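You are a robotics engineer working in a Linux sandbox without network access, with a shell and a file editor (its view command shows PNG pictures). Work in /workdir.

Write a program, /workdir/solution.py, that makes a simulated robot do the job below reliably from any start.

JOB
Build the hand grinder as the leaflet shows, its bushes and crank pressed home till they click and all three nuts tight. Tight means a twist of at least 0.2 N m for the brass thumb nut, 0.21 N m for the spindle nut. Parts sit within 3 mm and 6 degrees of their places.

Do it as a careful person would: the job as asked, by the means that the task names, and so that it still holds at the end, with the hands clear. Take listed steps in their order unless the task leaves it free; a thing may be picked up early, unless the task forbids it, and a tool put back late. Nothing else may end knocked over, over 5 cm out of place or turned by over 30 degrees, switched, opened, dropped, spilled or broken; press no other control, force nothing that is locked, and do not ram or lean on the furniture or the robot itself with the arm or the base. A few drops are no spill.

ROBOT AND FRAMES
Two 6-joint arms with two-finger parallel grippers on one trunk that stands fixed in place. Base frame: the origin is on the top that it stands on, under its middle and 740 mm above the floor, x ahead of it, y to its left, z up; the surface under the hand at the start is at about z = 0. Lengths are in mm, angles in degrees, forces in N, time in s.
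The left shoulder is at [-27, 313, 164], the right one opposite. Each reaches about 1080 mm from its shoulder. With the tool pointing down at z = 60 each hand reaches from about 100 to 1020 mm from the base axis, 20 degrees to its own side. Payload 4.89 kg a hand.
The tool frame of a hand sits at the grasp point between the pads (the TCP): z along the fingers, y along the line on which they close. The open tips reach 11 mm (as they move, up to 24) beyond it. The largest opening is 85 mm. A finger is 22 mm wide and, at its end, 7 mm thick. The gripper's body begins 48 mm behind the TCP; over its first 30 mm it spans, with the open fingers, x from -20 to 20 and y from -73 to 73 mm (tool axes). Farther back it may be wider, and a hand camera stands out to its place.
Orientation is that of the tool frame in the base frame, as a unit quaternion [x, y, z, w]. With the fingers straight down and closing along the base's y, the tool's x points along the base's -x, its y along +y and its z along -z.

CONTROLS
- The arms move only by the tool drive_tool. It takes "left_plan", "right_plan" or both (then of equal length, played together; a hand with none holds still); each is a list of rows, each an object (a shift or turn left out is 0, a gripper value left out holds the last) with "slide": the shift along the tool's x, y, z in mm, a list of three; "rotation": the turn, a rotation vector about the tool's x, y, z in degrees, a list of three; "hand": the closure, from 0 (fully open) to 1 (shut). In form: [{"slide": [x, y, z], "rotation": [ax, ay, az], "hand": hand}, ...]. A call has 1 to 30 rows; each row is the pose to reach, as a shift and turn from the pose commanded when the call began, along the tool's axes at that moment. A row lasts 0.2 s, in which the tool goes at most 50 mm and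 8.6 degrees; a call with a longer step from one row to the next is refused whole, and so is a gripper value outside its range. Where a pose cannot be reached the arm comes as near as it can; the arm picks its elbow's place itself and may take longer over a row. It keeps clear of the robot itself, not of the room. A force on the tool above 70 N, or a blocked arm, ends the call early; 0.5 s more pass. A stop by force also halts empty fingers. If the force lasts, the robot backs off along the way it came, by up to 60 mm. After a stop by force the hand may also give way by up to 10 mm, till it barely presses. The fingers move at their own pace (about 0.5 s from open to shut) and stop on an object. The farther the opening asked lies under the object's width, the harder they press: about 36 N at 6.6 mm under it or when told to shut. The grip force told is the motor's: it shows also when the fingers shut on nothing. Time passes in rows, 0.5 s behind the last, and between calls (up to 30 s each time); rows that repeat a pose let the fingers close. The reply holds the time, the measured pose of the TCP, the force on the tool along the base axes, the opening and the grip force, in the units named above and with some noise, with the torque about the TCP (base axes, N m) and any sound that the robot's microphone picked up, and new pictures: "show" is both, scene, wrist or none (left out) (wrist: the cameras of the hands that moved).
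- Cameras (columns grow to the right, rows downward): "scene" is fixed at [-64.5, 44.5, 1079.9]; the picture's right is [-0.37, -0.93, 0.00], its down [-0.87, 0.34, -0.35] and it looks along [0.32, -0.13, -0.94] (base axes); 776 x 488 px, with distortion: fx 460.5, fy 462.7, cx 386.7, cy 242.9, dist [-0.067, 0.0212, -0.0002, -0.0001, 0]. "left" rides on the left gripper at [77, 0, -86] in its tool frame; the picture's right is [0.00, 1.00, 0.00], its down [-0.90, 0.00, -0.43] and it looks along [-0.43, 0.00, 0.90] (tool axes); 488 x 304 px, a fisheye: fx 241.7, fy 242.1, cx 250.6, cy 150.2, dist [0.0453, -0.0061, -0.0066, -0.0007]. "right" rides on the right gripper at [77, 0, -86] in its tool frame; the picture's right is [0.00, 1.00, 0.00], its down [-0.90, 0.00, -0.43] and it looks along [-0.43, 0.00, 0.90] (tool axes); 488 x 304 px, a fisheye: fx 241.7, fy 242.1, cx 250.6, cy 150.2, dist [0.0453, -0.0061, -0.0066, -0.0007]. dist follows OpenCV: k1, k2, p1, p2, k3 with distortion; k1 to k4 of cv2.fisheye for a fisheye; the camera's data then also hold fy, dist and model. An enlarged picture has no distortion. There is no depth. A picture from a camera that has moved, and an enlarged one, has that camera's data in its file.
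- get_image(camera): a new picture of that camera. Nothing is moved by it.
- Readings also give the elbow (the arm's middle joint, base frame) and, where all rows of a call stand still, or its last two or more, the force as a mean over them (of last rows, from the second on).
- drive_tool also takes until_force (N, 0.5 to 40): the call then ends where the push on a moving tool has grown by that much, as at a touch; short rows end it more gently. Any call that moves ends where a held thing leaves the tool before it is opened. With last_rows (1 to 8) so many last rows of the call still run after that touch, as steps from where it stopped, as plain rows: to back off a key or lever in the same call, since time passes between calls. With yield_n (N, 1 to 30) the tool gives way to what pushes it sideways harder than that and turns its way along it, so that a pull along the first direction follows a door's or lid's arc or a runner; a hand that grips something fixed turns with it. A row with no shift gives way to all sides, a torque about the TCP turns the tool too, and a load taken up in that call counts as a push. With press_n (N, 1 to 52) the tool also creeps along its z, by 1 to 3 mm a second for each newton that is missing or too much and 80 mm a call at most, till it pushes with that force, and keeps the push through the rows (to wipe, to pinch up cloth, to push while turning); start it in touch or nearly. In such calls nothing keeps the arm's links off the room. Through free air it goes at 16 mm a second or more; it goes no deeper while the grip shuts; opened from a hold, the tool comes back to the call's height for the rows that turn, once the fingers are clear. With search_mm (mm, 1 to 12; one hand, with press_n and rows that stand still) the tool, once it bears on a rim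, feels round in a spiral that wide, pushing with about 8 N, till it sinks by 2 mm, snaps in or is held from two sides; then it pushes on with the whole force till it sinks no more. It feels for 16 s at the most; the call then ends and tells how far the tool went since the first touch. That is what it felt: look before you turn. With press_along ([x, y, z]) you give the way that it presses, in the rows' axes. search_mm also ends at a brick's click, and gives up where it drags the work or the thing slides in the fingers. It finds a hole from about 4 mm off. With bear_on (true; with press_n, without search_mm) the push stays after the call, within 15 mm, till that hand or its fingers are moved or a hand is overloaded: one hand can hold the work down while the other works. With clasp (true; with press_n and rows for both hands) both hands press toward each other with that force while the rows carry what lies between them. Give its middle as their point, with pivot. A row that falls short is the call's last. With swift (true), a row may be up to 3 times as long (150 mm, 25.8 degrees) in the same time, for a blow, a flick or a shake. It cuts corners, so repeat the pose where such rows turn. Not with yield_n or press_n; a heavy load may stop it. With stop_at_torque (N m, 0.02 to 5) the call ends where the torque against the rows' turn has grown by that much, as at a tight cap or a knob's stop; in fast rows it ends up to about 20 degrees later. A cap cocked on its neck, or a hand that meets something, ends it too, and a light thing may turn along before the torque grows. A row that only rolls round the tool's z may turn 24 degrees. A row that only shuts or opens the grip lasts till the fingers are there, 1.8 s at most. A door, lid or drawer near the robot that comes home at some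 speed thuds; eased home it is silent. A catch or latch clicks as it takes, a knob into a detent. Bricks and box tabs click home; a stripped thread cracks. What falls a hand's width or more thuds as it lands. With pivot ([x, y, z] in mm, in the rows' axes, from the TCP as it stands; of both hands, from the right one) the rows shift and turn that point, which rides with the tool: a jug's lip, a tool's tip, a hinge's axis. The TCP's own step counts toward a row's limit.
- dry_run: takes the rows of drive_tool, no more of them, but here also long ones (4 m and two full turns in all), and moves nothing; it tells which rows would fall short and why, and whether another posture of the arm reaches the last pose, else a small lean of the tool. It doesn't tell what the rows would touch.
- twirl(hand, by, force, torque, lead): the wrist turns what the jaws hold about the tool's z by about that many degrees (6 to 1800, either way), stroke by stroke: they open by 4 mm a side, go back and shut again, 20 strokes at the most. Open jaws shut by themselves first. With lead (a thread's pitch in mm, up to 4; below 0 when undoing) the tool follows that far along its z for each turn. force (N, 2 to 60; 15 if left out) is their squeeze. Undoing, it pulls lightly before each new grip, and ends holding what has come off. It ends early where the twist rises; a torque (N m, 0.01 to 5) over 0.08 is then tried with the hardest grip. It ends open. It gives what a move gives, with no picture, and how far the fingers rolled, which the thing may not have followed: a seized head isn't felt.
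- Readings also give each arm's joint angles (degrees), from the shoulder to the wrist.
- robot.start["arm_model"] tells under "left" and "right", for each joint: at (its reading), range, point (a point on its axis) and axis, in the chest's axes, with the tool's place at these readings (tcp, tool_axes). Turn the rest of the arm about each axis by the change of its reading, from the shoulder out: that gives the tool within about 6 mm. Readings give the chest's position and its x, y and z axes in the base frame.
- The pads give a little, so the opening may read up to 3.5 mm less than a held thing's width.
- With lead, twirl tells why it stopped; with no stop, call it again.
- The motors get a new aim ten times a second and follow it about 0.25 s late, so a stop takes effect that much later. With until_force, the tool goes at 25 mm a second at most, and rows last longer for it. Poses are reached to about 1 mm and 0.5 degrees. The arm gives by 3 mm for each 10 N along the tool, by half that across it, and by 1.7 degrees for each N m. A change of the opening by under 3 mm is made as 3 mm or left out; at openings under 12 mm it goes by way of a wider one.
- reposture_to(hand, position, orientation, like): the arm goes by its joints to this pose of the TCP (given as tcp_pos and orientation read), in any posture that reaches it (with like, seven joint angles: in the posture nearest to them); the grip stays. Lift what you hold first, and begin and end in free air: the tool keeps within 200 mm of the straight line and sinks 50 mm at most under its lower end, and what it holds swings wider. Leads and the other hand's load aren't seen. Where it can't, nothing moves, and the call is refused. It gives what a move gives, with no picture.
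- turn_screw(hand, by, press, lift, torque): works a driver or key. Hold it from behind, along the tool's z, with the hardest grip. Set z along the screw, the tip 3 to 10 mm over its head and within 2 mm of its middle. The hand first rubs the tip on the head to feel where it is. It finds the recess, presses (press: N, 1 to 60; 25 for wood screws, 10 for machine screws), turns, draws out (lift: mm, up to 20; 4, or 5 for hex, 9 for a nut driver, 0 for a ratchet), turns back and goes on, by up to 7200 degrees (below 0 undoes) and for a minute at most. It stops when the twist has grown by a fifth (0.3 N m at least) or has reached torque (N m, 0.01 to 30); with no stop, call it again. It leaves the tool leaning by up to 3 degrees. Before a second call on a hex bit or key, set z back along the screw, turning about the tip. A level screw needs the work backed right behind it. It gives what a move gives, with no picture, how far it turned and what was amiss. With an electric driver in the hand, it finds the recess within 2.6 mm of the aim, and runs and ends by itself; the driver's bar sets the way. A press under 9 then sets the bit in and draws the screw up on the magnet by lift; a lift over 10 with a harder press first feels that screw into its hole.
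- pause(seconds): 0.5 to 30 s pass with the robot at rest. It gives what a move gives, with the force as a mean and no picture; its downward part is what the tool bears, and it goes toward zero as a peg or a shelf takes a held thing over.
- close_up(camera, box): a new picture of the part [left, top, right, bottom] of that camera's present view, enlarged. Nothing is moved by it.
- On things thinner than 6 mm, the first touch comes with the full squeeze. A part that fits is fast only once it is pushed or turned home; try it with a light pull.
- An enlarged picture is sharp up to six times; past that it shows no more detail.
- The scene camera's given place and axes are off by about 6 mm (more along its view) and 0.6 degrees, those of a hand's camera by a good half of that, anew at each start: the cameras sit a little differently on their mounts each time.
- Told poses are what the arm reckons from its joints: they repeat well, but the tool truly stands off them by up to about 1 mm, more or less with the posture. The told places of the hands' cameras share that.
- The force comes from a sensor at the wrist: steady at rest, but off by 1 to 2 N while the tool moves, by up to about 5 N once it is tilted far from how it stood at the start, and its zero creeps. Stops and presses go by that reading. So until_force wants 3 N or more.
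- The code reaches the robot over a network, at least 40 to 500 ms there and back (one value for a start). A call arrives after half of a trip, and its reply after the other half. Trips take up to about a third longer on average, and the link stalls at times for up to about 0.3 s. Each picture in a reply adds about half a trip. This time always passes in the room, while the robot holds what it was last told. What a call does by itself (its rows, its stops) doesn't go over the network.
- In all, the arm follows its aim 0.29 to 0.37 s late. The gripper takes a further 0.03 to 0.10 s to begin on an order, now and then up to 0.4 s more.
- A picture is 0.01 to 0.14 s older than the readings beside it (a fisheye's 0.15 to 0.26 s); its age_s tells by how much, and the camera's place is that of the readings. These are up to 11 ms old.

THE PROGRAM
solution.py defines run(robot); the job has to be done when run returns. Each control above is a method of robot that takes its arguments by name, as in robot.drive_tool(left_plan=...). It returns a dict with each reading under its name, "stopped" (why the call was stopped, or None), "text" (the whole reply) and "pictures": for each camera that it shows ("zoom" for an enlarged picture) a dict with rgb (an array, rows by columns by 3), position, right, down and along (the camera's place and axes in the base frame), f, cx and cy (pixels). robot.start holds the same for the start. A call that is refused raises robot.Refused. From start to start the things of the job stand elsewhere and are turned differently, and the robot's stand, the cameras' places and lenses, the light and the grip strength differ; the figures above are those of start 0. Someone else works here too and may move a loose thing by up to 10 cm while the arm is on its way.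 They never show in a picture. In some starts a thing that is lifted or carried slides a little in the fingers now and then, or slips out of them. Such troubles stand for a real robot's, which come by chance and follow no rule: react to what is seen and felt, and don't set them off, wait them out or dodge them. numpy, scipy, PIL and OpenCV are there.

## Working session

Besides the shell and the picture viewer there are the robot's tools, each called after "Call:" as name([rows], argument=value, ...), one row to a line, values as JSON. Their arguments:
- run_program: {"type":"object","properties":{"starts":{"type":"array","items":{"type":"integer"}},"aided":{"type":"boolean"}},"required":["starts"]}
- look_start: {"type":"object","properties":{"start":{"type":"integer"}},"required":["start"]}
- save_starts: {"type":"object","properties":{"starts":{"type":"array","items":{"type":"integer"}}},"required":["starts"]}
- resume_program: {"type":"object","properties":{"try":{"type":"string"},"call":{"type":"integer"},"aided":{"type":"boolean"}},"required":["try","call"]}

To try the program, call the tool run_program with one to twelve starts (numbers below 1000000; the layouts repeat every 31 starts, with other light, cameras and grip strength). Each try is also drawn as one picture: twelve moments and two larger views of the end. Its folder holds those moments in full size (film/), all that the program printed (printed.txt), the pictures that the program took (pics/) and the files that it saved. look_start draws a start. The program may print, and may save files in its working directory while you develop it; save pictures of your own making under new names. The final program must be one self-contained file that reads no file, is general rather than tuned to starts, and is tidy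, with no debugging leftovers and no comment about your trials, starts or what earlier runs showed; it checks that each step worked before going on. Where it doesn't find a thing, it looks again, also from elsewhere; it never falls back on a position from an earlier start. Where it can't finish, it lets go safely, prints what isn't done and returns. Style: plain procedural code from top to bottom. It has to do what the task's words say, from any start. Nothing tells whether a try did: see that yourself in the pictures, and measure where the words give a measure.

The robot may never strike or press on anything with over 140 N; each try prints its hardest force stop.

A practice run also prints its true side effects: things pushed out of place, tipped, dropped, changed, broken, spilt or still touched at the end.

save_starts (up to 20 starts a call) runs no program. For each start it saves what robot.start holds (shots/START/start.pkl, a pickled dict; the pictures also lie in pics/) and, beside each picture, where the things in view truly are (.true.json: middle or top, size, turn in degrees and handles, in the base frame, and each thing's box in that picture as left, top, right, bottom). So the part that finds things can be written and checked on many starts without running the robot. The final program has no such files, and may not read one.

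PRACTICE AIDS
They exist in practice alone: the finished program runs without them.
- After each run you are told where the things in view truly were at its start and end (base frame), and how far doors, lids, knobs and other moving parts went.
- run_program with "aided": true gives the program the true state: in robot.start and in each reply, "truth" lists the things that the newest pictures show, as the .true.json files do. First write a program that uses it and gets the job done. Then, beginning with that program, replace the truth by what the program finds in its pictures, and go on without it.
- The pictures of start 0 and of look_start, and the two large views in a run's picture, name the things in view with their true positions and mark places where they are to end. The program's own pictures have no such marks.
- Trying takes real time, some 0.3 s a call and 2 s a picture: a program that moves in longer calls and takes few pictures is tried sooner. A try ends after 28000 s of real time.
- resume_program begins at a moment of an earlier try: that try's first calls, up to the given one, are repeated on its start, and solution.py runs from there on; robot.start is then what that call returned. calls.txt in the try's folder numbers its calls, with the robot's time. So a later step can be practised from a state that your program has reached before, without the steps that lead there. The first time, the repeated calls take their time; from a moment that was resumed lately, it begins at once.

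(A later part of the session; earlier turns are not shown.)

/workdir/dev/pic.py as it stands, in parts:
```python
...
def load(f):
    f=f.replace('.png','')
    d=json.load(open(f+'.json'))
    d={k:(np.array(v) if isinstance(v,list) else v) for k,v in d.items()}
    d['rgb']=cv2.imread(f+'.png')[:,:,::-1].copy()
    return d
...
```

```bash
cd /workdir; ls; ls src dev runs tmp; cat src/*.py
```

```text
dev
pics
runs
shots
solution.py
src
start0
tmp
dev:
__pycache__
ba.py
ba2.py
dims_bed.py
ex.py
lib.py
m7.py
mont.py
pic.py

runs:
002_start1
004_start7
005_start3
006_start4
007_start3
008_start4
008_start6
009_start6

src:
10_shapes.py
20_arm.py
30_fit.py

tmp:
a.png
cal7.pkl
cal7b.pkl
lay.py
main.py
"""Builds the hand grinder of the leaflet with two arms and their hand cameras.

Lengths are in mm, angles in degrees, poses are 4 x 4 matrices in the base frame.
"""
import cv2
import numpy as np
from scipy.optimize import least_squares
from scipy.spatial.transform import Rotation

# ------------------------------------------------------------------ poses


def frame(position=(0, 0, 0), turn=(0, 0, 0)):
    """The pose with this position and rotation vector."""
    pose = np.eye(4)
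    pose[:3, :3] = Rotation.from_rotvec(np.array(turn, float), degrees=True).as_matrix()
    pose[:3, 3] = position
    return pose


def apply(pose, points):
    return np.asarray(points) @ pose[:3, :3].T + pose[:3, 3]


def inverse(pose):
    back = np.eye(4)
    back[:3, :3] = pose[:3, :3].T
    back[:3, 3] = -pose[:3, 3] @ pose[:3, :3]
    return back


def turn_of(pose):
    return Rotation.from_matrix(pose[:3, :3]).as_rotvec(degrees=True)


def size(vector):
    return float(np.linalg.norm(vector))


def wrap(angle, period=360.0):
    return (angle + period / 2) % period - period / 2


def heading(vector):
    return float(np.degrees(np.arctan2(vector[1], vector[0])))


def raised(pose, height):
    return frame((0, 0, height)) @ pose


# ------------------------------------------------------------------ shapes
# A shape is a list of upright prisms; those of colour "bore" are holes.


def bar(half_x, half_y, low, high, colour, x=0.0, y=0.0, corner=0.0, teeth=0, phase=0.0):
    return {"at": np.array([x, y]), "half": np.array([half_x, half_y]), "corner": corner,
            "low": low, "high": high, "colour": colour, "teeth": teeth, "phase": phase}


def rod(radius, low, high, colour, x=0.0, y=0.0):
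    return bar(radius, radius, low, high, colour, x, y, radius)


def wheel(teeth, low, high, colour, phase=0.0):
    """A gear wheel of module 2, whose pitch radius equals its number of teeth."""
    return bar(teeth, teeth, low, high, colour, 0.0, 0.0, teeth, teeth, phase)


SHAPES = {
    "bed": [bar(109.8, 50.8, 0, 14, "green", y=-9, corner=12), bar(35.3, 9.1, 13.9, 14, "pale", -40, -47),
            bar(11, 8.5, 14, 61.5, "green", 46, -44), bar(7.4, 5, 14, 60.7, "bore", 46, -44)]
    + [rod(13.9, 14, 29, "green", x) for x in (-46, 0, 46)]
    + [rod(8.1, 14, 28.5, "bore", x) for x in (-46, 0, 46)]
    + [rod(4, 14, 95.5, "grey", x) for x in (-92, 92)],
    "bush": [rod(7.7, 0, 14, "orange"), rod(11.4, 14, 22, "orange"), rod(5.3, 0, 21.3, "bore")],
    "pinion": [rod(5, 0, 17, "grey"), wheel(14, 17, 29, "grey"), rod(10, 29, 49, "grey"),
               rod(7, 49, 61.5, "grey"), rod(4, 61.5, 110, "grey"), rod(3, 110, 111, "grey")],
    "double gear": [rod(5, 0, 17, "grey"), wheel(32, 17, 27, "grey"), wheel(14, 27, 41, "grey", 90),
                    rod(10, 41, 49, "grey"), rod(7, 49, 66.5, "grey"), rod(5.4, 66.5, 68, "grey")],
    "drive gear": [rod(5, 0, 17, "grey"), rod(10, 17, 30, "grey"), wheel(32, 30, 40, "yellow"),
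                   rod(10, 40, 49, "grey"), rod(7, 49, 76.5, "grey"), rod(5, 76.5, 91, "grey"),
                   rod(3.8, 91, 92, "grey")],
    "pillar": [rod(9, 0, 56, "grey"), rod(4.4, 0, 55.3, "bore")],
    "bridge": [bar(107, 16, 0, 10, "green")] + [rod(7.4, 0, 10, "bore", x) for x in (-46, 0, 46)]
    + [rod(4.5, 0, 10, "bore", x) for x in (-92, 92)],
    "flange": [rod(17, 0, 7.6, "grey"), rod(4.4, 0, 7.6, "bore")],
    "thumb nut": [rod(13.3, 0, 14, "yellow"), rod(4.4, 0, 13.4, "bore")],
    "stone": [rod(28, 0, 16, "pink"), rod(19, 15.9, 16, "pale"), rod(4.4, 0, 15.4, "bore")],
    "tool rest": [bar(7, 4.5, 0, 76, "grey"), bar(20, 12, 76, 84, "grey")],
    "crank": [rod(11, 0, 20, "red"), bar(22, 7, 14, 20, "red", 24), rod(9, 24, 52, "wood", 40),
              rod(6.8, 52, 56, "wood", 40)],
    "spindle nut": [rod(15.3, 0, 15, "grey"), rod(4.4, 0, 14.4, "bore")],
}
TOOTH = np.array([(-2.3, 1.6), (-1.2, 1.5), (-0.1, 1.3), (0.8, 0.85)])  # radial place, half width
TOOTH_TIP, TOOTH_ROOT = 1.6, -2.9


def solids(shape):
    return [prism for prism in shape if prism["colour"] != "bore"]


def flat_distance(prism, xy):
    """Signed distance of points from a prism's cross-section."""
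    q = np.abs(xy - prism["at"]) - prism["half"] + prism["corner"]
    outside = np.hypot(np.maximum(q[..., 0], 0), np.maximum(q[..., 1], 0))
    return outside + np.minimum(np.maximum(q[..., 0], q[..., 1]), 0) - prism["corner"]


def distance(shape, points):
    """Signed distance of points (in the shape's frame) from the shape."""
    nearest = np.full(len(points), np.inf)
    for prism in solids(shape):
        across = flat_distance(prism, points[:, :2]) - (TOOTH_TIP if prism["teeth"] else 0)
        along = np.maximum(prism["low"] - points[:, 2], points[:, 2] - prism["high"])
        outside = np.hypot(np.maximum(across, 0), np.maximum(along, 0))
        nearest = np.minimum(nearest, outside + np.minimum(np.maximum(across, along), 0))
    return nearest


def outline(prism, step):
    """Points round a prism's cross-section, about a step apart, and their tangents."""
    points, tangents = [np.zeros((0, 2))], [np.zeros((0, 2))]
    core = prism["half"] - prism["corner"]
    if prism["corner"]:
        count = 4 * int(np.clip(prism["corner"] * 1.57 / step, 3, 20))
        angle = (np.arange(count) + 0.5) * 2 * np.pi / count
        out = np.c_[np.cos(angle), np.sin(angle)]
        points.append(np.sign(out) * core + prism["corner"] * out)
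        tangents.append(np.c_[-out[:, 1], out[:, 0]])
    for k in (0, 1):
        if core[k] > 0:
            count = int(np.clip(2 * core[k] / step, 2, 40))
            for side in (-1, 1):
                line = np.full((count, 2), side * prism["half"][1 - k], float)
                line[:, k] = ((np.arange(count) + 0.5) / count * 2 - 1) * core[k]
                points.append(line)
                tangents.append(np.tile(np.eye(2)[k], (count, 1)))
    return np.vstack(points) + prism["at"], np.vstack(tangents)


def tooth_outline(prism):
    """Points on the flanks, tips and roots of a wheel's teeth, and their tangents."""
    teeth = prism["teeth"]
    flank = teeth + TOOTH[:, 0] + 1j * TOOTH[:, 1]
    slope = np.gradient(flank) / np.abs(np.gradient(flank))
    gap = np.exp(1j * np.pi / teeth)
    points = np.r_[flank[:3], flank[:3].conj(), teeth + TOOTH_TIP, (teeth + TOOTH_ROOT) * gap]
    tangents = np.r_[slope[:3], slope[:3].conj(), 1j, 1j * gap]
    turns = np.exp(1j * (np.radians(prism["phase"]) + np.arange(teeth) * 2 * np.pi / teeth))[:, None]
    points, tangents = (turns * points).ravel(), (turns * tangents).ravel()
    return np.c_[points.real, points.imag], np.c_[tangents.real, tangents.imag]


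def at_height(xy, z):
    return np.c_[xy, np.full(len(xy), float(z))]


def skin(shape, step):
    """Points all over a shape's surface."""
    points = []
    for prism in solids(shape):
        ring = outline(prism, step)[0]
        for z in np.linspace(prism["low"], prism["high"], 2 + int((prism["high"] - prism["low"]) / step)):
            points.append(at_height(ring, z))
        for share in np.arange(0.1, 0.9, step / prism["half"].min()):
            inner = prism["at"] + (ring[::2] - prism["at"]) * share
            points += [at_height(inner, prism["low"]), at_height(inner, prism["high"])]
    return np.vstack(points)


def hidden(shape, points, eye):
    """Which points (in the shape's frame) the shape hides from the eye."""
    rays = eye - points
    rays[np.abs(rays) < 1e-9] = 1e-9
    covered = np.zeros(len(points), bool)
    for prism in solids(shape):
        a = (np.r_[prism["at"] - prism["half"], prism["low"] + 0.1] - points) / rays
        b = (np.r_[prism["at"] + prism["half"], prism["high"] - 0.1] - points) / rays
        enter = np.maximum(np.minimum(a, b).max(1), 0)
        leave = np.minimum(np.maximum(a, b).min(1), 1)
        near = np.flatnonzero((leave > enter) & ~covered)
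        if len(near):
            steps = enter[near, None] + (leave - enter)[near, None] * np.linspace(0, 1, 7)
            inside = flat_distance(prism, points[near, None, :2] + steps[..., None] * rays[near, None, :2])
            covered[near] = inside.min(1) < -0.2
    return covered


# ------------------------------------------------------------------ the hand and the arm

CAMERA_MOUNT = np.array([[0, -0.9026, -0.4305, 77], [1, 0, 0, 0], [0, -0.4305, 0.9026, -86], [0, 0, 0, 1.0]])
WRIST_SHAPE = [rod(38.5, -200, -98, "grey"), bar(13, 18, -124, -82, "grey", -43),
               bar(19, 15, -118, -83, "grey", 81), bar(15, 8, -128, -104, "grey", 52)]


def tip_reach(gap):
    """How far the finger tips stand beyond the tool point at this opening."""
    return np.sqrt(57.5 ** 2 - (gap / 2 - 5.7) ** 2) - 33.0


def hand_shape(gap):
    """The palm, fingers and links of a hand, in the tool frame."""
    tip, inner = tip_reach(gap), gap / 2
    shape = [bar(19, 20, -62, -48, "grey"), bar(19, 42, -100, -62, "grey")]
    for side in (-1, 1):
        shape += [bar(11, 3.5, tip - 37.5, tip, "grey", y=side * (inner + 3.5)),
                  bar(8, 3, tip - 40, tip - 6, "grey", y=side * (inner + 9.5)),
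                  bar(14, 9.5, tip - 44, tip - 37.5, "grey", y=side * (inner + 10.5))]
        for k in range(5):
            inside = inner + 1 + (6 - inner) * k / 4.5
            outside = inner + 33 + (38 - inner) * min(k / 3.5, 1) * (inner < 38)
            low, high = np.array([k + 1, k]) / 5 * (-50 - tip) + tip - 44
            shape.append(bar(15.5 if k == 0 else 19.5, (outside - inside) / 2, low, high, "grey",
                             y=side * (outside + inside) / 2))
    return shape


SIDE = {"left": 1, "right": -1}
OTHER = {"left": "right", "right": "left"}
UP = np.array([0.0, 0.0, 1.0])
SHOULDER, UPPER_ARM, FOREARM, WRIST_ASIDE, WRIST_AHEAD, TOOL_LENGTH = 164.0, 425.0, 392.0, 134.0, 100.0, 242.0


def foot(hand):
    return np.array([60.0, 420.0 * SIDE[hand], 0.0])


def pointing_down(position, yaw, pitch=0.0):
    """A tool pose whose camera looks toward yaw; a pitch of 25.5 makes it look straight down."""
    return frame(position, (0, 0, yaw)) @ frame(turn=(0, 180 + pitch, 0))


def arm_axes(hand, swing):
    c, s = np.cos(np.radians(swing)), np.sin(np.radians(swing))
    return np.array([c, s, 0.0]), SIDE[hand] * np.array([s, -c, 0.0])


def posture(hand, tool):
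    """The arm's swing, its wrist's reach and height, and the wrist's nod, lean and roll."""
    along = tool[:3, 2]
    wrist = tool[:3, 3] - TOOL_LENGTH * along - foot(hand)
    reach = np.sqrt(max(wrist[0] ** 2 + wrist[1] ** 2 - WRIST_ASIDE ** 2, 1.0))
    swing = wrap(heading(wrist) + SIDE[hand] * heading((reach, WRIST_ASIDE)))
    ahead, aside = arm_axes(hand, swing)
    nod = np.arctan2(-along @ ahead, -along[2])
    back = np.sin(nod) * UP - np.cos(nod) * ahead
    roll = heading((tool[:3, 0] @ back, -SIDE[hand] * np.cross(back, tool[:3, 0]) @ along))
    return np.array([swing, reach, wrist[2], np.degrees(nod), np.degrees(np.arcsin(along @ aside)), roll])


def tool_of(hand, stance):
    """The tool pose of a posture."""
    ahead, aside = arm_axes(hand, stance[0])
    nod, lean, roll = np.radians(stance[3:])
    back = np.sin(nod) * UP - np.cos(nod) * ahead
    along = -np.cos(lean) * (np.sin(nod) * ahead + np.cos(nod) * UP) + np.sin(lean) * aside
    across = np.cos(roll) * back - SIDE[hand] * np.sin(roll) * np.cross(along, back)
    tool = np.eye(4)
    tool[:3, :3] = np.c_[across, np.cross(along, across), along]
    tool[:3, 3] = foot(hand) + stance[1] * ahead + WRIST_ASIDE * aside + stance[2] * UP + TOOL_LENGTH * along
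    return tool


def joints(stance):
    """The angles of shoulder, elbow and first wrist joint in a posture, and the arm's stretch."""
    nod = np.radians(stance[3])
    out, up = stance[1] - WRIST_AHEAD * np.cos(nod), stance[2] - SHOULDER + WRIST_AHEAD * np.sin(nod)
    bend = np.arccos(np.clip((out ** 2 + up ** 2 - UPPER_ARM ** 2 - FOREARM ** 2) / (2 * UPPER_ARM * FOREARM), -1, 1))
    lift = np.arctan2(out, up) - np.arctan2(FOREARM * np.sin(bend), UPPER_ARM + FOREARM * np.cos(bend))
    return np.degrees(lift), np.degrees(bend), np.degrees(lift + bend - nod), np.hypot(out, up)


def links(hand, stance):
    """The arm as a chain of balls: rows of x, y, z, radius."""
    ahead, aside = arm_axes(hand, stance[0])
    lift, bend = np.radians(joints(stance)[:2])
    shoulder = foot(hand) + SHOULDER * UP
    elbow = shoulder + UPPER_ARM * (np.sin(lift) * ahead + np.cos(lift) * UP)
    fore = elbow + FOREARM * (np.sin(lift + bend) * ahead + np.cos(lift + bend) * UP)
    tool = tool_of(hand, stance)
    wrist = tool[:3, 3] - TOOL_LENGTH * tool[:3, 2]
    pieces = [(foot(hand), shoulder, 62, 4), (shoulder, shoulder + 165 * aside, 60, 6),
              (shoulder + 138 * aside, elbow + 138 * aside, 56, 9), (elbow + 165 * aside, elbow, 60, 4),
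              (elbow, fore, 44, 10), (fore - 20 * aside, fore + WRIST_ASIDE * aside, 42, 5),
              (fore + WRIST_ASIDE * aside, wrist, 42, 3), (wrist - 25 * tool[:3, 2], wrist + 60 * tool[:3, 2], 42, 3)]
    return np.vstack([np.c_[np.linspace(a, b, count), np.full(count, radius)] for a, b, radius, count in pieces])


# ------------------------------------------------------------------ fitting shapes to pictures
# A view is an undistorted picture with its camera's pose and the hand that is in it.


def project(view, points):
    local = apply(inverse(view["pose"]), points)
    return local[:, :2] / np.maximum(local[:, 2:], 1.0) * view["f"] + view["centre"]


def on_level(view, pixels, z):
    """Where the rays through these pixels meet the level plane at height z."""
    rays = np.c_[(np.atleast_2d(pixels) - view["centre"]) / view["f"], np.ones(len(np.atleast_2d(pixels)))]
    rays = rays @ view["pose"][:3, :3].T
    eye = view["pose"][:3, 3]
    return eye + rays * ((z - eye[2]) / np.minimum(rays[:, 2], -0.05))[:, None]


def in_sight(view, points, blockers):
    """Which points lie inside the picture and behind none of the (shape, pose) blockers."""
    pixels = project(view, points)
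    seen = np.all((pixels > 4) & (pixels < np.array(view["smooth"].shape[1::-1]) - 5), axis=1)
    for shape, pose in list(blockers) + view["blockers"]:
        back = inverse(pose)
        seen[seen] = ~hidden(shape, apply(back, points[seen]), apply(back, view["pose"][:3, 3]))
    return seen


def edges(view, shape, pose, others=()):
    """The points of a shape's edges that the view shows, and their tangents, in the shape's frame."""
    eye = apply(inverse(pose), view["pose"][:3, 3])
    step = 3.0 * size(eye) / view["f"]
    points, tangents, probes = [], [], []
    for prism in shape:
        ring, along = tooth_outline(prism) if prism["teeth"] else outline(prism, step)
        facing = prism["high"] if eye[2] > prism["high"] else prism["low"]
        for z in (facing,) if prism["teeth"] or prism["colour"] == "bore" else (prism["low"], prism["high"]):
            points.append(at_height(ring, z))
            tangents.append(at_height(along, 0))
            probes.append(points[-1] + (0, 0, (0.9 if z == prism["high"] else -0.9) * (prism["colour"] == "bore")))
        if prism["teeth"] or prism["colour"] == "bore":
            continue
        to_eye = eye[:2] - prism["at"]
        if prism["corner"] == 0:
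            feet = prism["half"] * np.array([(1, 1), (1, -1), (-1, 1), (-1, -1)])
        elif prism["corner"] == prism["half"].max() < size(to_eye):
            angle = np.arctan2(to_eye[1], to_eye[0]) + np.arccos(prism["corner"] / size(to_eye)) * np.array([-1, 1])
            feet = prism["corner"] * np.c_[np.cos(angle), np.sin(angle)]
        else:
            continue
        count = int(min(40, (prism["high"] - prism["low"]) * size(to_eye) / size(eye) / step))
        for z in prism["low"] + (np.arange(count) + 0.5) / max(count, 1) * (prism["high"] - prism["low"]):
            points.append(at_height(feet + prism["at"], z))
            tangents.append(np.tile([0.0, 0.0, 1.0], (len(feet), 1)))
            probes.append(points[-1])
    seen = in_sight(view, apply(pose, np.vstack(probes)), [(shape, pose)] + list(others))
    return np.vstack(points)[seen], np.vstack(tangents)[seen]


def pixels_and_normals(view, points, tangents):
    pixels = project(view, points)
    along = project(view, points + 0.2 * tangents) - pixels
    along /= np.maximum(np.hypot(along[:, 0], along[:, 1]), 1e-9)[:, None]
    return pixels, np.c_[-along[:, 1], along[:, 0]]


def sample(image, pixels):
    pixels = pixels.astype(np.float32)
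    return cv2.remap(image, pixels[..., 0], pixels[..., 1], cv2.INTER_LINEAR, borderMode=cv2.BORDER_REPLICATE)


def contrast(view, pixels, normals, reach):
    """How sharply the colour changes across each edge point, at offsets of -reach..reach pixels."""
    offsets = np.arange(-reach - 0.5, reach + 1.0)
    profile = sample(view["smooth"], pixels[:, None] + offsets[None, :, None] * normals[:, None])
    return np.linalg.norm(np.diff(profile, axis=1), axis=2) / (profile.mean((1, 2))[:, None] + 30)


def nearest_edges(view, pixels, normals, spread):
    """For each edge point the offset of the likeliest edge in the picture, and the trust in it."""
    reach = int(2.5 * spread) + 2
    slope = contrast(view, pixels, normals, reach)
    before, middle, after = slope[:, :-2], slope[:, 1:-1], slope[:, 2:]
    offset = np.arange(1 - reach, reach) + 0.5 * (after - before) / np.maximum(2 * middle - before - after, 1e-6)
    offset = np.clip(offset, -reach, reach)
    trust = middle ** 2 / (middle ** 2 + view["faint"] ** 2) * np.exp(-0.5 * (offset / spread) ** 2)
    trust[(middle < before) | (middle < after)] = 0
    best = (np.arange(len(pixels)), trust.argmax(1))
    return offset[best], trust[best]


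def support(view, shape, pose, others=()):
    """The share of the shape's visible edges that the picture bears out."""
    points, tangents = edges(view, shape, pose, others)
    if len(points) < 12:
        return 0.0
    pixels, normals = pixels_and_normals(view, apply(pose, points), tangents @ pose[:3, :3].T)
    return float(nearest_edges(view, pixels, normals, 1.0 + 0.1 * view["f"] / 300)[1].mean())


def slide_to_edges(view, shape, pose, axes, reach, others=()):
    """Tries all shifts of up to reach along two axes and gives the pose whose edges agree best."""
    points, tangents = edges(view, shape, pose, others)
    if len(points) < 12:
        return pose
    keep = slice(None, None, 1 + len(points) // 400)
    points, tangents = apply(pose, points[keep]), tangents[keep] @ pose[:3, :3].T
    pixels, normals = pixels_and_normals(view, points, tangents)
    rates = np.array([((project(view, points + axis) - pixels) * normals).sum(1) for axis in axes])
    span = int(reach * np.hypot(*rates).max()) + 2
    slope = contrast(view, pixels, normals, span)
    slope = slope ** 2 / (slope ** 2 + 4 * view["faint"] ** 2)
    steps = np.linspace(-reach, reach, 2 * min(span, 40) + 1)
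    shifts = np.array([(a, b) for a in steps for b in steps if np.hypot(a, b) <= reach])
    columns = np.clip(np.rint(shifts @ rates).astype(int) + span, 0, 2 * span)
    return frame(shifts[slope[np.arange(len(points)), columns].mean(1).argmax()] @ np.array(axes)) @ pose


def fit(views, shape, pose, give, axes=None, others=(), spreads=(3, 2, 1.5, 1, 1)):
    """Draws a shape onto the edges in the views; give is its freedom along and about the axes."""
    axes = np.eye(3) if axes is None else axes
    middle = np.mean([np.r_[p["at"], (p["low"] + p["high"]) / 2] for p in shape], axis=0)
    moved = np.zeros(6)
    for round_, spread in enumerate(spreads):
        if round_ % 3 == 0:
            shown = [(view, *edges(view, shape, pose, others)) for view in views]
        centre = apply(pose, middle)
        normal_matrix = np.diag(1.0 / np.maximum(give, 1e-4) ** 2)
        pull = -normal_matrix @ moved
        for view, points, tangents in shown:
            if len(points) < 6:
                continue
            points = apply(pose, points)
            pixels, normals = pixels_and_normals(view, points, tangents @ pose[:3, :3].T)
            offset, trust = nearest_edges(view, pixels, normals, spread)
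            rate = np.array([((project(view, points + 0.1 * axis) - pixels) * normals).sum(1) * 10
                             for axis in axes.T]).T
            rate = np.c_[rate, np.cross((points - centre) @ axes, rate) * np.pi / 180]
            normal_matrix += 0.25 * rate.T @ (rate * trust[:, None])
            pull += 0.25 * rate.T @ (offset * trust)
        change = np.linalg.solve(normal_matrix, pull)
        moved += change
        pose = frame(centre + axes @ change[:3], axes @ change[3:]) @ frame(-centre) @ pose
    return pose
```

```bash
cd /workdir; cat dev/lib.py dev/ex.py dev/mont.py dev/pic.py dev/m7.py; cat solution.py
```

```text
import glob,sys,pickle,time,os
_src=''.join(open(f).read() for f in sorted(glob.glob('/workdir/src/*.py')))
open('/workdir/tmp/main.py','w').write(_src)
exec(compile(_src,'/workdir/tmp/main.py','exec'))
np.set_printoptions(suppress=True,linewidth=200,precision=3)
def mkview(p,pose,tool=None,gap=85):
    rgb=p['rgb']
    log=cv2.GaussianBlur(rgb.astype(np.float32),(0,0),0.8)
    return {'rgb':rgb,'smooth':log,'pose':pose,'f':p['f'],'centre':np.array([p['cx'],p['cy']]),'faint':0.035,'blockers':[(hand_shape(gap),tool)] if tool is not None else [],'tool':tool}
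def T_of(t,R):
    T=np.eye(4);T[:3,:3]=R;T[:3,3]=t;return T
def draw(view,items,scale=2,crop=None,gamma=0.7):
    im=cv2.resize((255*(view['rgb'][:,:,::-1]/255.)**gamma).astype(np.uint8),None,fx=scale,fy=scale,interpolation=cv2.INTER_CUBIC)
    allp=[]
    for shape,pose,others in items:
        pts,tan=edges(view,shape,pose,others)
        if not len(pts): continue
        px,n=pixels_and_normals(view,apply(pose,pts),tan@pose[:3,:3].T)
        off,tr=nearest_edges(view,px,n,1.2); allp.append(px)
        for q,t in zip(px,tr):
            c=((q+.5)*scale-.5)
            cv2.circle(im,(int(c[0]*16),int(c[1]*16)),12,(0,255,255) if t>.4 else (255,0,255),-1,cv2.LINE_AA,4)
    if crop and allp:
        a=np.vstack(allp); c=((a.min(0)+a.max(0))/2*scale).astype(int); w=int((a.max(0)-a.min(0)).max()*scale/2)+20
        im=cv2.copyMakeBorder(im,w,w,w,w,0)[c[1]:c[1]+2*w,c[0]:c[0]+2*w]; im=cv2.resize(im,(crop,crop),interpolation=cv2.INTER_AREA)
    return im
def tile(ims,cols,name='/workdir/tmp/a.png'):
    H=max(i.shape[0] for i in ims);W=max(i.shape[1] for i in ims)
    ims=[cv2.copyMakeBorder(i,0,H-i.shape[0],0,W-i.shape[1],0) for i in ims]
    while len(ims)%cols: ims.append(ims[0]*0)
    cv2.imwrite(name,np.vstack([np.hstack(ims[i:i+cols]) for i in range(0,len(ims),cols)]))
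"""Exploration helpers (development only)."""
import numpy as np, cv2, time, pickle
from scipy.spatial.transform import Rotation as Rot
R0=np.diag([-1.,1,-1])
S={}
def down(yaw,pitch=0):
    return Rot.from_euler('z',yaw,degrees=True).as_matrix()@R0@Rot.from_euler('y',pitch,degrees=True).as_matrix()
def note(r):
    for k,v in r.items():
        if k.startswith(('left_','right_')) or k=='t': S[k]=v
    return r
def pose(h):
    return np.array(S[h+'_tcp_pos'],float),Rot.from_quat(S[h+'_orientation']).as_matrix()
def short(r,h):
    extra=[l for l in r['text'].split('\n') if not l.startswith(('left','right','chest','t:'))]
    return f"t={r.get('t')} p={r.get(h+'_tcp_pos')} q={r.get(h+'_orientation')} F={r.get(h+'_wrist_force')} T={r.get(h+'_ft_torque')} gap={r.get(h+'_finger_gap')} g={r.get(h+'_grip_force')} stop={r.get('stopped')} {extra}"
def move(robot,h,p,R=None,hand=None,step=40,rstep=8,hold=0,**kw):
    p0,Ra=pose(h)
    if R is None: R=Ra
    d=Ra.T@(np.array(p,float)-p0); rv=Rot.from_matrix(Ra.T@R).as_rotvec(degrees=True)
    n=max(1,int(np.ceil(max(np.linalg.norm(d)/step,np.linalg.norm(rv)/rstep))))
    m=min(n,30-hold)
    rows=[{'slide':(d*i/n).tolist(),'rotation':(rv*i/n).tolist()} for i in range(1,m+1)]
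    rows+=[dict(rows[-1]) for _ in range(hold)]
    if hand is not None:
        for r in rows: r['hand']=hand
    r=note(robot.drive_tool(**{h+'_plan':rows},**kw))
    if m<n and not r['stopped']: return move(robot,h,p,R,hand,step,rstep,hold,**kw)
    return r
def grip(robot,h,c,n=4):
    return note(robot.drive_tool(**{h+'_plan':[{'hand':c}]*n}))
CAMP=np.array([77.,0,-86]); CAMR=np.array([[0,1,0],[-0.9026,0,-0.4305],[-0.4305,0,0.9026]])
def proj(pic,P):
    P=np.atleast_2d(P); q=(P-pic['position'])@np.array([pic['right'],pic['down'],pic['along']]).T
    if pic.get('model')=='fisheye':
        r=np.hypot(q[:,0],q[:,1]); t=np.arctan2(r,q[:,2]); k=pic['dist']
        td=t*(1+k[0]*t**2+k[1]*t**4+k[2]*t**6+k[3]*t**8); s=td/np.maximum(r,1e-9)
        return np.c_[pic['cx']+pic['f']*q[:,0]*s,pic['cy']+pic['fy']*q[:,1]*s]
    return np.c_[pic['cx']+pic['f']*q[:,0]/q[:,2],pic['cy']+pic.get('fy',pic['f'])*q[:,1]/q[:,2]]
def truth(r):
    return r['truth']
import sys,cv2,numpy as np,glob,os
# mont.py cols size files...
cols=int(sys.argv[1]); sz=int(sys.argv[2]); fs=sys.argv[3:]
ims=[]
for f in fs:
    im=cv2.imread(f); s=sz/im.shape[1]; im=cv2.resize(im,None,fx=s,fy=s,interpolation=cv2.INTER_AREA if s<1 else cv2.INTER_CUBIC)
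    cv2.putText(im,os.path.basename(f)[:-4],(3,14),0,0.45,(0,255,255),1); ims.append(im)
H=max(i.shape[0] for i in ims)
ims=[cv2.copyMakeBorder(i,0,H-i.shape[0],0,sz-i.shape[1],0) for i in ims]
while len(ims)%cols: ims.append(np.zeros_like(ims[0]))
cv2.imwrite('/workdir/tmp/a.png',np.vstack([np.hstack(ims[i:i+cols]) for i in range(0,len(ims),cols)]))
import sys,json,numpy as np,cv2
sys.path.insert(0,'/workdir/dev')
from ex import proj
def load(f):
    f=f.replace('.png','')
    d=json.load(open(f+'.json'))
    d={k:(np.array(v) if isinstance(v,list) else v) for k,v in d.items()}
    d['rgb']=cv2.imread(f+'.png')[:,:,::-1].copy()
    return d
def unwarp(pic,o,u,v,ur,vr,s,grid=5,gamma=0.7):
    U,V=np.meshgrid(np.arange(ur[0],ur[1],1/s),np.arange(vr[1],vr[0],-1/s))
    P=np.array(o)+U[...,None]*np.array(u)+V[...,None]*np.array(v)
    q=proj(pic,P.reshape(-1,3)).reshape(*U.shape,2).astype(np.float32)
    im=cv2.remap(pic['rgb'][:,:,::-1],q[...,0],q[...,1],cv2.INTER_CUBIC)
    im=(255*(im/255.)**gamma).astype(np.uint8)
    ov=im.copy()
    for a in range(int(np.ceil(ur[0]/grid))*grid,int(ur[1]),grid):
        x=int(round((a-ur[0])*s)); cv2.line(ov,(x,0),(x,im.shape[0]),(255,255,0) if a%(2*grid)==0 else (255,0,0),1)
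    for a in range(int(np.ceil(vr[0]/grid))*grid,int(vr[1]),grid):
        y=int(round((vr[1]-a)*s)); cv2.line(ov,(0,y),(im.shape[1],y),(255,255,0) if a%(2*grid)==0 else (255,0,0),1)
    im=cv2.addWeighted(im,.7,ov,.3,0)
    for a in range(int(np.ceil(ur[0]/grid/2))*grid*2,int(ur[1]),grid*2):
        cv2.putText(im,str(a),(int((a-ur[0])*s)-8,12),0,.4,(0,0,255),1)
    for a in range(int(np.ceil(vr[0]/grid/2))*grid*2,int(vr[1]),grid*2):
        cv2.putText(im,str(a),(2,int((vr[1]-a)*s)+4),0,.4,(0,0,255),1)
    return im
def side(pic,c,ur,vr,s):
    d=np.array([c[0],c[1],0])-pic['position']; d[2]=0; d/=np.linalg.norm(d)
    return unwarp(pic,[c[0],c[1],0],[d[1],-d[0],0],[0,0,1],ur,vr,s)
import sys; sys.path.insert(0,'/workdir/dev')
from pic import *
import pickle
from scipy.spatial.transform import Rotation as Rot
np.set_printoptions(suppress=True,linewidth=200)
o=pickle.load(open('/workdir/runs/007_start3/out.pkl','rb'))
CAMR=np.array([[0,1,0],[-0.9026,0,-0.4305],[-0.4305,0,0.9026]])
x=np.array([-0.3,0.4,3.2,0.38,0.12,0.24])
for p in o:
    if p['hand']!='right': continue
    t,C=p['tcp'][0]+p['tcp'][1]@[77,0,-87],p['tcp'][1]@CAMR.T
    p['position']=t+C@x[:3]; C=C@Rot.from_rotvec(x[3:6],degrees=True).as_matrix()
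    p['right'],p['down'],p['along']=C.T
def ax(a): a=np.radians(a); return np.array([np.cos(a),np.sin(a),0]),np.array([-np.sin(a),np.cos(a),0])
import sys; sys.path.insert(0,'/workdir/dev')
from lib import *
import ex,re
def run(robot):
    ex.note(robot.start)
    for h in SIDE:
        T=T_of(*ex.pose(h)); q=posture(h,T); print(h,q,joints(q),robot.start[h+'_joint angles'],np.abs(tool_of(h,q)-T).max())
    h='right'
    r=ex.move(robot,'left',[400,600,400])
    r=ex.move(robot,h,[480,-420,300],ex.down(30,20)@Rotation.from_euler('x',15,degrees=True).as_matrix())
    T=T_of(*ex.pose(h)); q=posture(h,T); print(h,q,joints(q),r[h+'_joint angles'],np.abs(tool_of(h,q)-T).max())
    r=ex.move(robot,h,[500,-300,300],ex.down(0))
    T0=T_of(*ex.pose(h)); q0=posture(h,T0)
    rng=np.random.default_rng(0); out=[]
    def dry(stances,hand=None):
        rows=[]
        for s in stances:
            D=inverse(T0)@tool_of(h,s); rows.append({'slide':D[:3,3].tolist(),'rotation':turn_of(D).tolist()})
            if hand is not None: rows[-1]['hand']=hand
        return robot.dry_run(right_plan=rows)['text']
    for k in range(260):
        if k<160:
            tilt=k>40
            q=np.array([rng.uniform(-60,0),420,0,rng.uniform(-50,60)*tilt,rng.uniform(-45,45)*tilt*(k%2),rng.uniform(-165,165)])
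            q[2]=rng.uniform(25,200 if k%3 else 400)-tool_of(h,q)[2,3]
            mid=q.copy(); mid[2]=max(q[2],q0[2])
            st=[q0+(mid-q0)*f for f in (.33,.67,1)]+[q]+[q-[0,12*i,0,0,0,0] for i in range(1,27)]
        else:
            tilt=k>210
            a=rng.uniform(-100,100); d=np.array([np.cos(np.radians(a)),np.sin(np.radians(a)),0]); z=rng.uniform(25,150 if k%3 else 400)
            yaw=rng.uniform(-180,180); pitch=rng.uniform(-30,30)*tilt
            st=[posture(h,pointing_down(d*r_+[0,0,z],yaw,pitch)) for r_ in np.linspace(220,20,26)]
            if abs(st[0][5])>150 or abs(st[-1][5]-st[0][5])>90: continue
            mid=st[0].copy(); mid[2]=max(mid[2],q0[2])
            st=[q0+(mid-q0)*f for f in (.25,.5,.75,1)]+st
        hand=0 if k%4<2 else .7
        try: t=dry(st,hand)
        except robot.Refused as e: t='refused '+str(e)
        out.append((k,st,hand,t))
    for o in out[::25]: print(o[0],o[3][:300])
    pickle.dump(out,open('out.pkl','wb'))
```

View /workdir/start0/pics/000_scene.png

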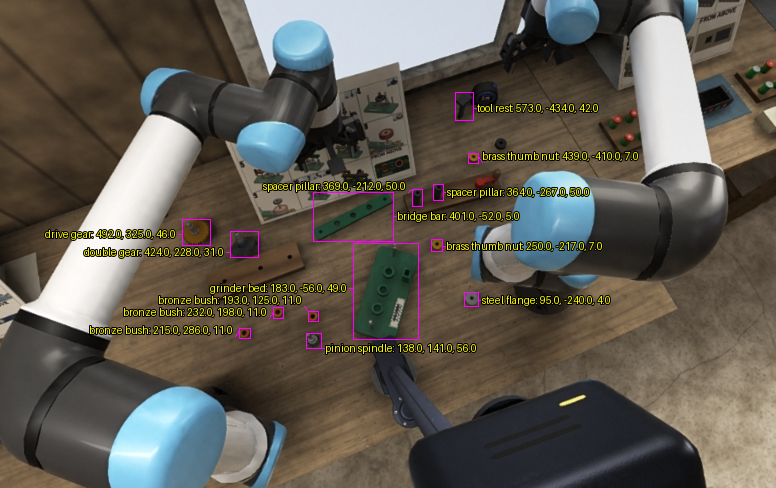

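```bash
cd /workdir; ls shots shots/3 shots/3/pics; python3 - <<'E'
import json,glob
for s in range(20):
    th={}
    for f in glob.glob(f'shots/{s}/pics/*.true.json'):
        d=json.load(open(f))
        d=d if isinstance(d,list) else d.get('things',d)
        for t in d:
            th.setdefault((t['name']),t)
    if s==3: print(json.dumps(list(th.values())[:3]))
    print(s,'; '.join(f"{n}:{[round(v) for v in t['centre']]}" for n,t in th.items()))
E
```

```text
shots:
0
1
10
11
12
13
14
15
16
17
18
19
2
3
4
5
6
7
8
9

shots/3:
pics
start.pkl

shots/3/pics:
000_left.json
000_left.png
000_left.true.json
000_right.json
000_right.png
000_right.true.json
000_scene.json
000_scene.png
000_scene.true.json
0 grinder bed:[183, -56, 49]; drive gear:[492, 325, 46]; double gear:[424, 228, 31]; pinion spindle:[138, 141, 56]; spacer pillar:[369, -212, 50]; bridge bar:[401, -52, 5]; steel flange:[95, -240, 4]; small grindstone:[201, -385, 8]; tool rest:[573, -434, 42]; bronze bush:[193, 125, 11]; brass thumb nut:[250, -217, 7]
1 grinder bed:[168, -128, 49]; drive gear:[231, 67, 46]; double gear:[324, 101, 34]; pinion spindle:[234, -248, 56]; spacer pillar:[448, -298, 50]; bridge bar:[420, -150, 5]; steel flange:[353, -104, 4]; small grindstone:[270, -457, 8]; tool rest:[263, -632, 42]; bronze bush:[202, -8, 11]; brass thumb nut:[542, -413, 7]
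2 grinder bed:[312, -564, 49]; drive gear:[393, -376, 46]; double gear:[188, -303, 34]; pinion spindle:[214, -588, 56]; spacer pillar:[435, -747, 50]; bridge bar:[442, -596, 5]; steel flange:[342, -723, 4]; small grindstone:[314, -890, 8]; tool rest:[327, -1045, 42]; bronze bush:[453, -282, 11]; brass thumb nut:[246, -719, 7]; spindle nut:[233, -945, 8]
[{"name": "grinder bed", "centre": [287.0, -31.0, 49.0], "size": [220.0, 102.0, 97.0], "yaw": 70.0, "tilt": 0, "foot_top_z": [0.0, 97.0], "box": [357, 218, 447, 334]}, {"name": "drive gear", "centre": [353.0, 362.0, 46.0], "size": [67.0, 67.0, 92.0], "yaw": 75.0, "tilt": 0, "foot_top_z": [0.0, 92.0], "box": [276, 105, 309, 137]}, {"name": "double gear", "centre": [90.0, 204.0, 34.0], "size": [67.0, 67.0, 68.0], "yaw": 27.0, "tilt": 0, "foot_top_z": [0.0, 68.0], "box": [228, 240, 263, 275]}]
3 grinder bed:[287, -31, 49]; drive gear:[353, 362, 46]; double gear:[90, 204, 34]; pinion spindle:[208, 165, 56]; spacer pillar:[465, -233, 50]; bridge bar:[456, -70, 5]; steel flange:[348, -210, 4]; small grindstone:[340, -385, 8]; tool rest:[420, -518, 42]; bronze bush:[547, 224, 11]; brass thumb nut:[92, -31, 7]
4 grinder bed:[205, -48, 49]; drive gear:[163, 214, 46]; double gear:[521, 187, 34]; pinion spindle:[323, -90, 56]; spacer pillar:[439, -375, 50]; bridge bar:[460, -196, 5]; steel flange:[356, -318, 4]; small grindstone:[273, -560, 8]; tool rest:[529, -535, 42]; bronze bush:[316, 10, 11]; brass thumb nut:[109, -274, 7]
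5 grinder bed:[174, 181, 49]; drive gear:[133, 537, 46]; double gear:[319, 614, 34]; pinion spindle:[496, 311, 12]; spacer pillar:[376, -18, 50]; bridge bar:[423, 177, 5]; small grindstone:[66, -113, 8]; steel flange:[543, -194, 4]; tool rest:[172, 15, 42]; bronze bush:[266, 347, 11]; brass thumb nut:[266, -51, 7]; spindle nut:[250, 31, 8]
6 grinder bed:[317, 73, 49]; drive gear:[547, 347, 46]; double gear:[337, 446, 31]; pinion spindle:[214, -35, 56]; spacer pillar:[430, -170, 50]; bridge bar:[429, 70, 5]; steel flange:[198, 162, 4]; small grindstone:[201, -105, 8]; tool rest:[320, -368, 42]; bronze bush:[178, 245, 11]; brass thumb nut:[217, -232, 7]
7 grinder bed:[246, 105, 49]; drive gear:[198, 534, 46]; double gear:[389, 388, 40]; pinion spindle:[222, 300, 56]; spacer pillar:[374, -155, 50]; bridge bar:[382, 133, 5]; steel flange:[175, -129, 4]; small grindstone:[246, -76, 8]; tool rest:[455, -261, 42]; bronze bush:[273, 389, 11]; brass thumb nut:[375, -24, 7]
8 grinder bed:[257, -15, 49]; drive gear:[539, 340, 46]; double gear:[291, 293, 34]; pinion spindle:[308, 191, 56]; spacer pillar:[378, -168, 50]; bridge bar:[442, 44, 5]; steel flange:[132, 154, 4]; small grindstone:[268, -399, 8]; tool rest:[128, -125, 42]; bronze bush:[152, 97, 11]; brass thumb nut:[227, 93, 7]
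9 grinder bed:[282, -39, 49]; drive gear:[151, 198, 46]; double gear:[289, 392, 34]; pinion spindle:[365, 461, 56]; spacer pillar:[430, -170, 50]; bridge bar:[393, 28, 5]; steel flange:[251, -370, 4]; small grindstone:[293, -474, 8]; tool rest:[259, -301, 42]; bronze bush:[258, 280, 11]; brass thumb nut:[175, 70, 7]
10 grinder bed:[251, -68, 49]; drive gear:[431, 332, 46]; double gear:[123, 241, 34]; pinion spindle:[258, 97, 56]; spacer pillar:[364, -219, 50]; bridge bar:[352, -69, 5]; steel flange:[426, -62, 4]; small grindstone:[283, -492, 8]; tool rest:[226, -222, 42]; bronze bush:[79, -46, 11]; brass thumb nut:[441, -294, 7]
11 grinder bed:[187, 93, 49]; drive gear:[218, 419, 46]; double gear:[519, 334, 34]; pinion spindle:[307, 242, 56]; spacer pillar:[446, -146, 50]; bridge bar:[458, 74, 5]; steel flange:[532, -212, 4]; small grindstone:[351, -275, 8]; tool rest:[289, -390, 42]; bronze bush:[542, 462, 11]; brass thumb nut:[187, -92, 7]
12 grinder bed:[290, 29, 49]; drive gear:[356, 532, 46]; double gear:[555, 402, 34]; pinion spindle:[309, 234, 56]; spacer pillar:[423, -126, 50]; bridge bar:[398, 37, 5]; steel flange:[170, -84, 4]; small grindstone:[49, -163, 8]; tool rest:[593, -326, 42]; bronze bush:[231, 412, 11]; brass thumb nut:[484, 47, 7]
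13 grinder bed:[193, -187, 49]; drive gear:[200, 99, 46]; double gear:[340, 412, 31]; pinion spindle:[158, 177, 12]; spacer pillar:[462, -226, 50]; bridge bar:[395, 14, 5]; steel flange:[301, -497, 4]; small grindstone:[337, -394, 8]; tool rest:[473, -508, 42]; bronze bush:[233, 274, 11]; brass thumb nut:[440, -162, 7]
14 grinder bed:[311, 24, 49]; drive gear:[524, 393, 46]; double gear:[249, 395, 34]; pinion spindle:[309, 552, 56]; spacer pillar:[413, -127, 50]; bridge bar:[415, 65, 5]; steel flange:[173, 0, 4]; small grindstone:[251, -254, 8]; tool rest:[172, -137, 42]; bronze bush:[210, 136, 11]; brass thumb nut:[469, -13, 7]; hand crank:[429, -316, 50]; leaflet:[633, 44, 133]
15 grinder bed:[292, 139, 49]; drive gear:[427, 567, 46]; double gear:[304, 583, 34]; pinion spindle:[184, 188, 56]; spacer pillar:[441, -60, 50]; bridge bar:[428, 92, 5]; steel flange:[279, 339, 4]; small grindstone:[182, 50, 8]; tool rest:[303, -256, 42]; bronze bush:[153, 287, 11]; brass thumb nut:[150, 133, 7]
16 grinder bed:[299, 35, 49]; drive gear:[378, 495, 46]; double gear:[575, 410, 34]; pinion spindle:[337, 275, 56]; spacer pillar:[447, -173, 50]; bridge bar:[424, 74, 5]; steel flange:[182, -183, 4]; small grindstone:[272, -315, 8]; tool rest:[300, -218, 42]; bronze bush:[247, 319, 11]; brass thumb nut:[252, 244, 7]; spindle nut:[254, -122, 8]
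17 grinder bed:[304, -36, 49]; drive gear:[320, 248, 46]; double gear:[197, 154, 34]; pinion spindle:[206, 335, 56]; spacer pillar:[437, -252, 50]; bridge bar:[420, -44, 5]; steel flange:[572, -260, 4]; small grindstone:[383, -553, 8]; tool rest:[172, -315, 42]; bronze bush:[207, 20, 11]; brass thumb nut:[290, -238, 7]
18 grinder bed:[271, -25, 49]; drive gear:[250, 379, 46]; double gear:[410, 22, 34]; pinion spindle:[314, 136, 56]; spacer pillar:[451, -248, 50]; bridge bar:[97, -221, 5]; steel flange:[553, -334, 4]; small grindstone:[281, -223, 8]; tool rest:[284, -467, 42]; bronze bush:[206, -190, 11]; brass thumb nut:[412, -139, 7]
19 grinder bed:[190, 18, 49]; drive gear:[528, 262, 46]; double gear:[421, 53, 34]; pinion spindle:[345, -68, 56]; spacer pillar:[443, -232, 50]; bridge bar:[197, -164, 5]; steel flange:[282, -336, 4]; small grindstone:[390, -562, 8]; tool rest:[300, -258, 42]; bronze bush:[170, -88, 11]; brass thumb nut:[238, -467, 7]
```

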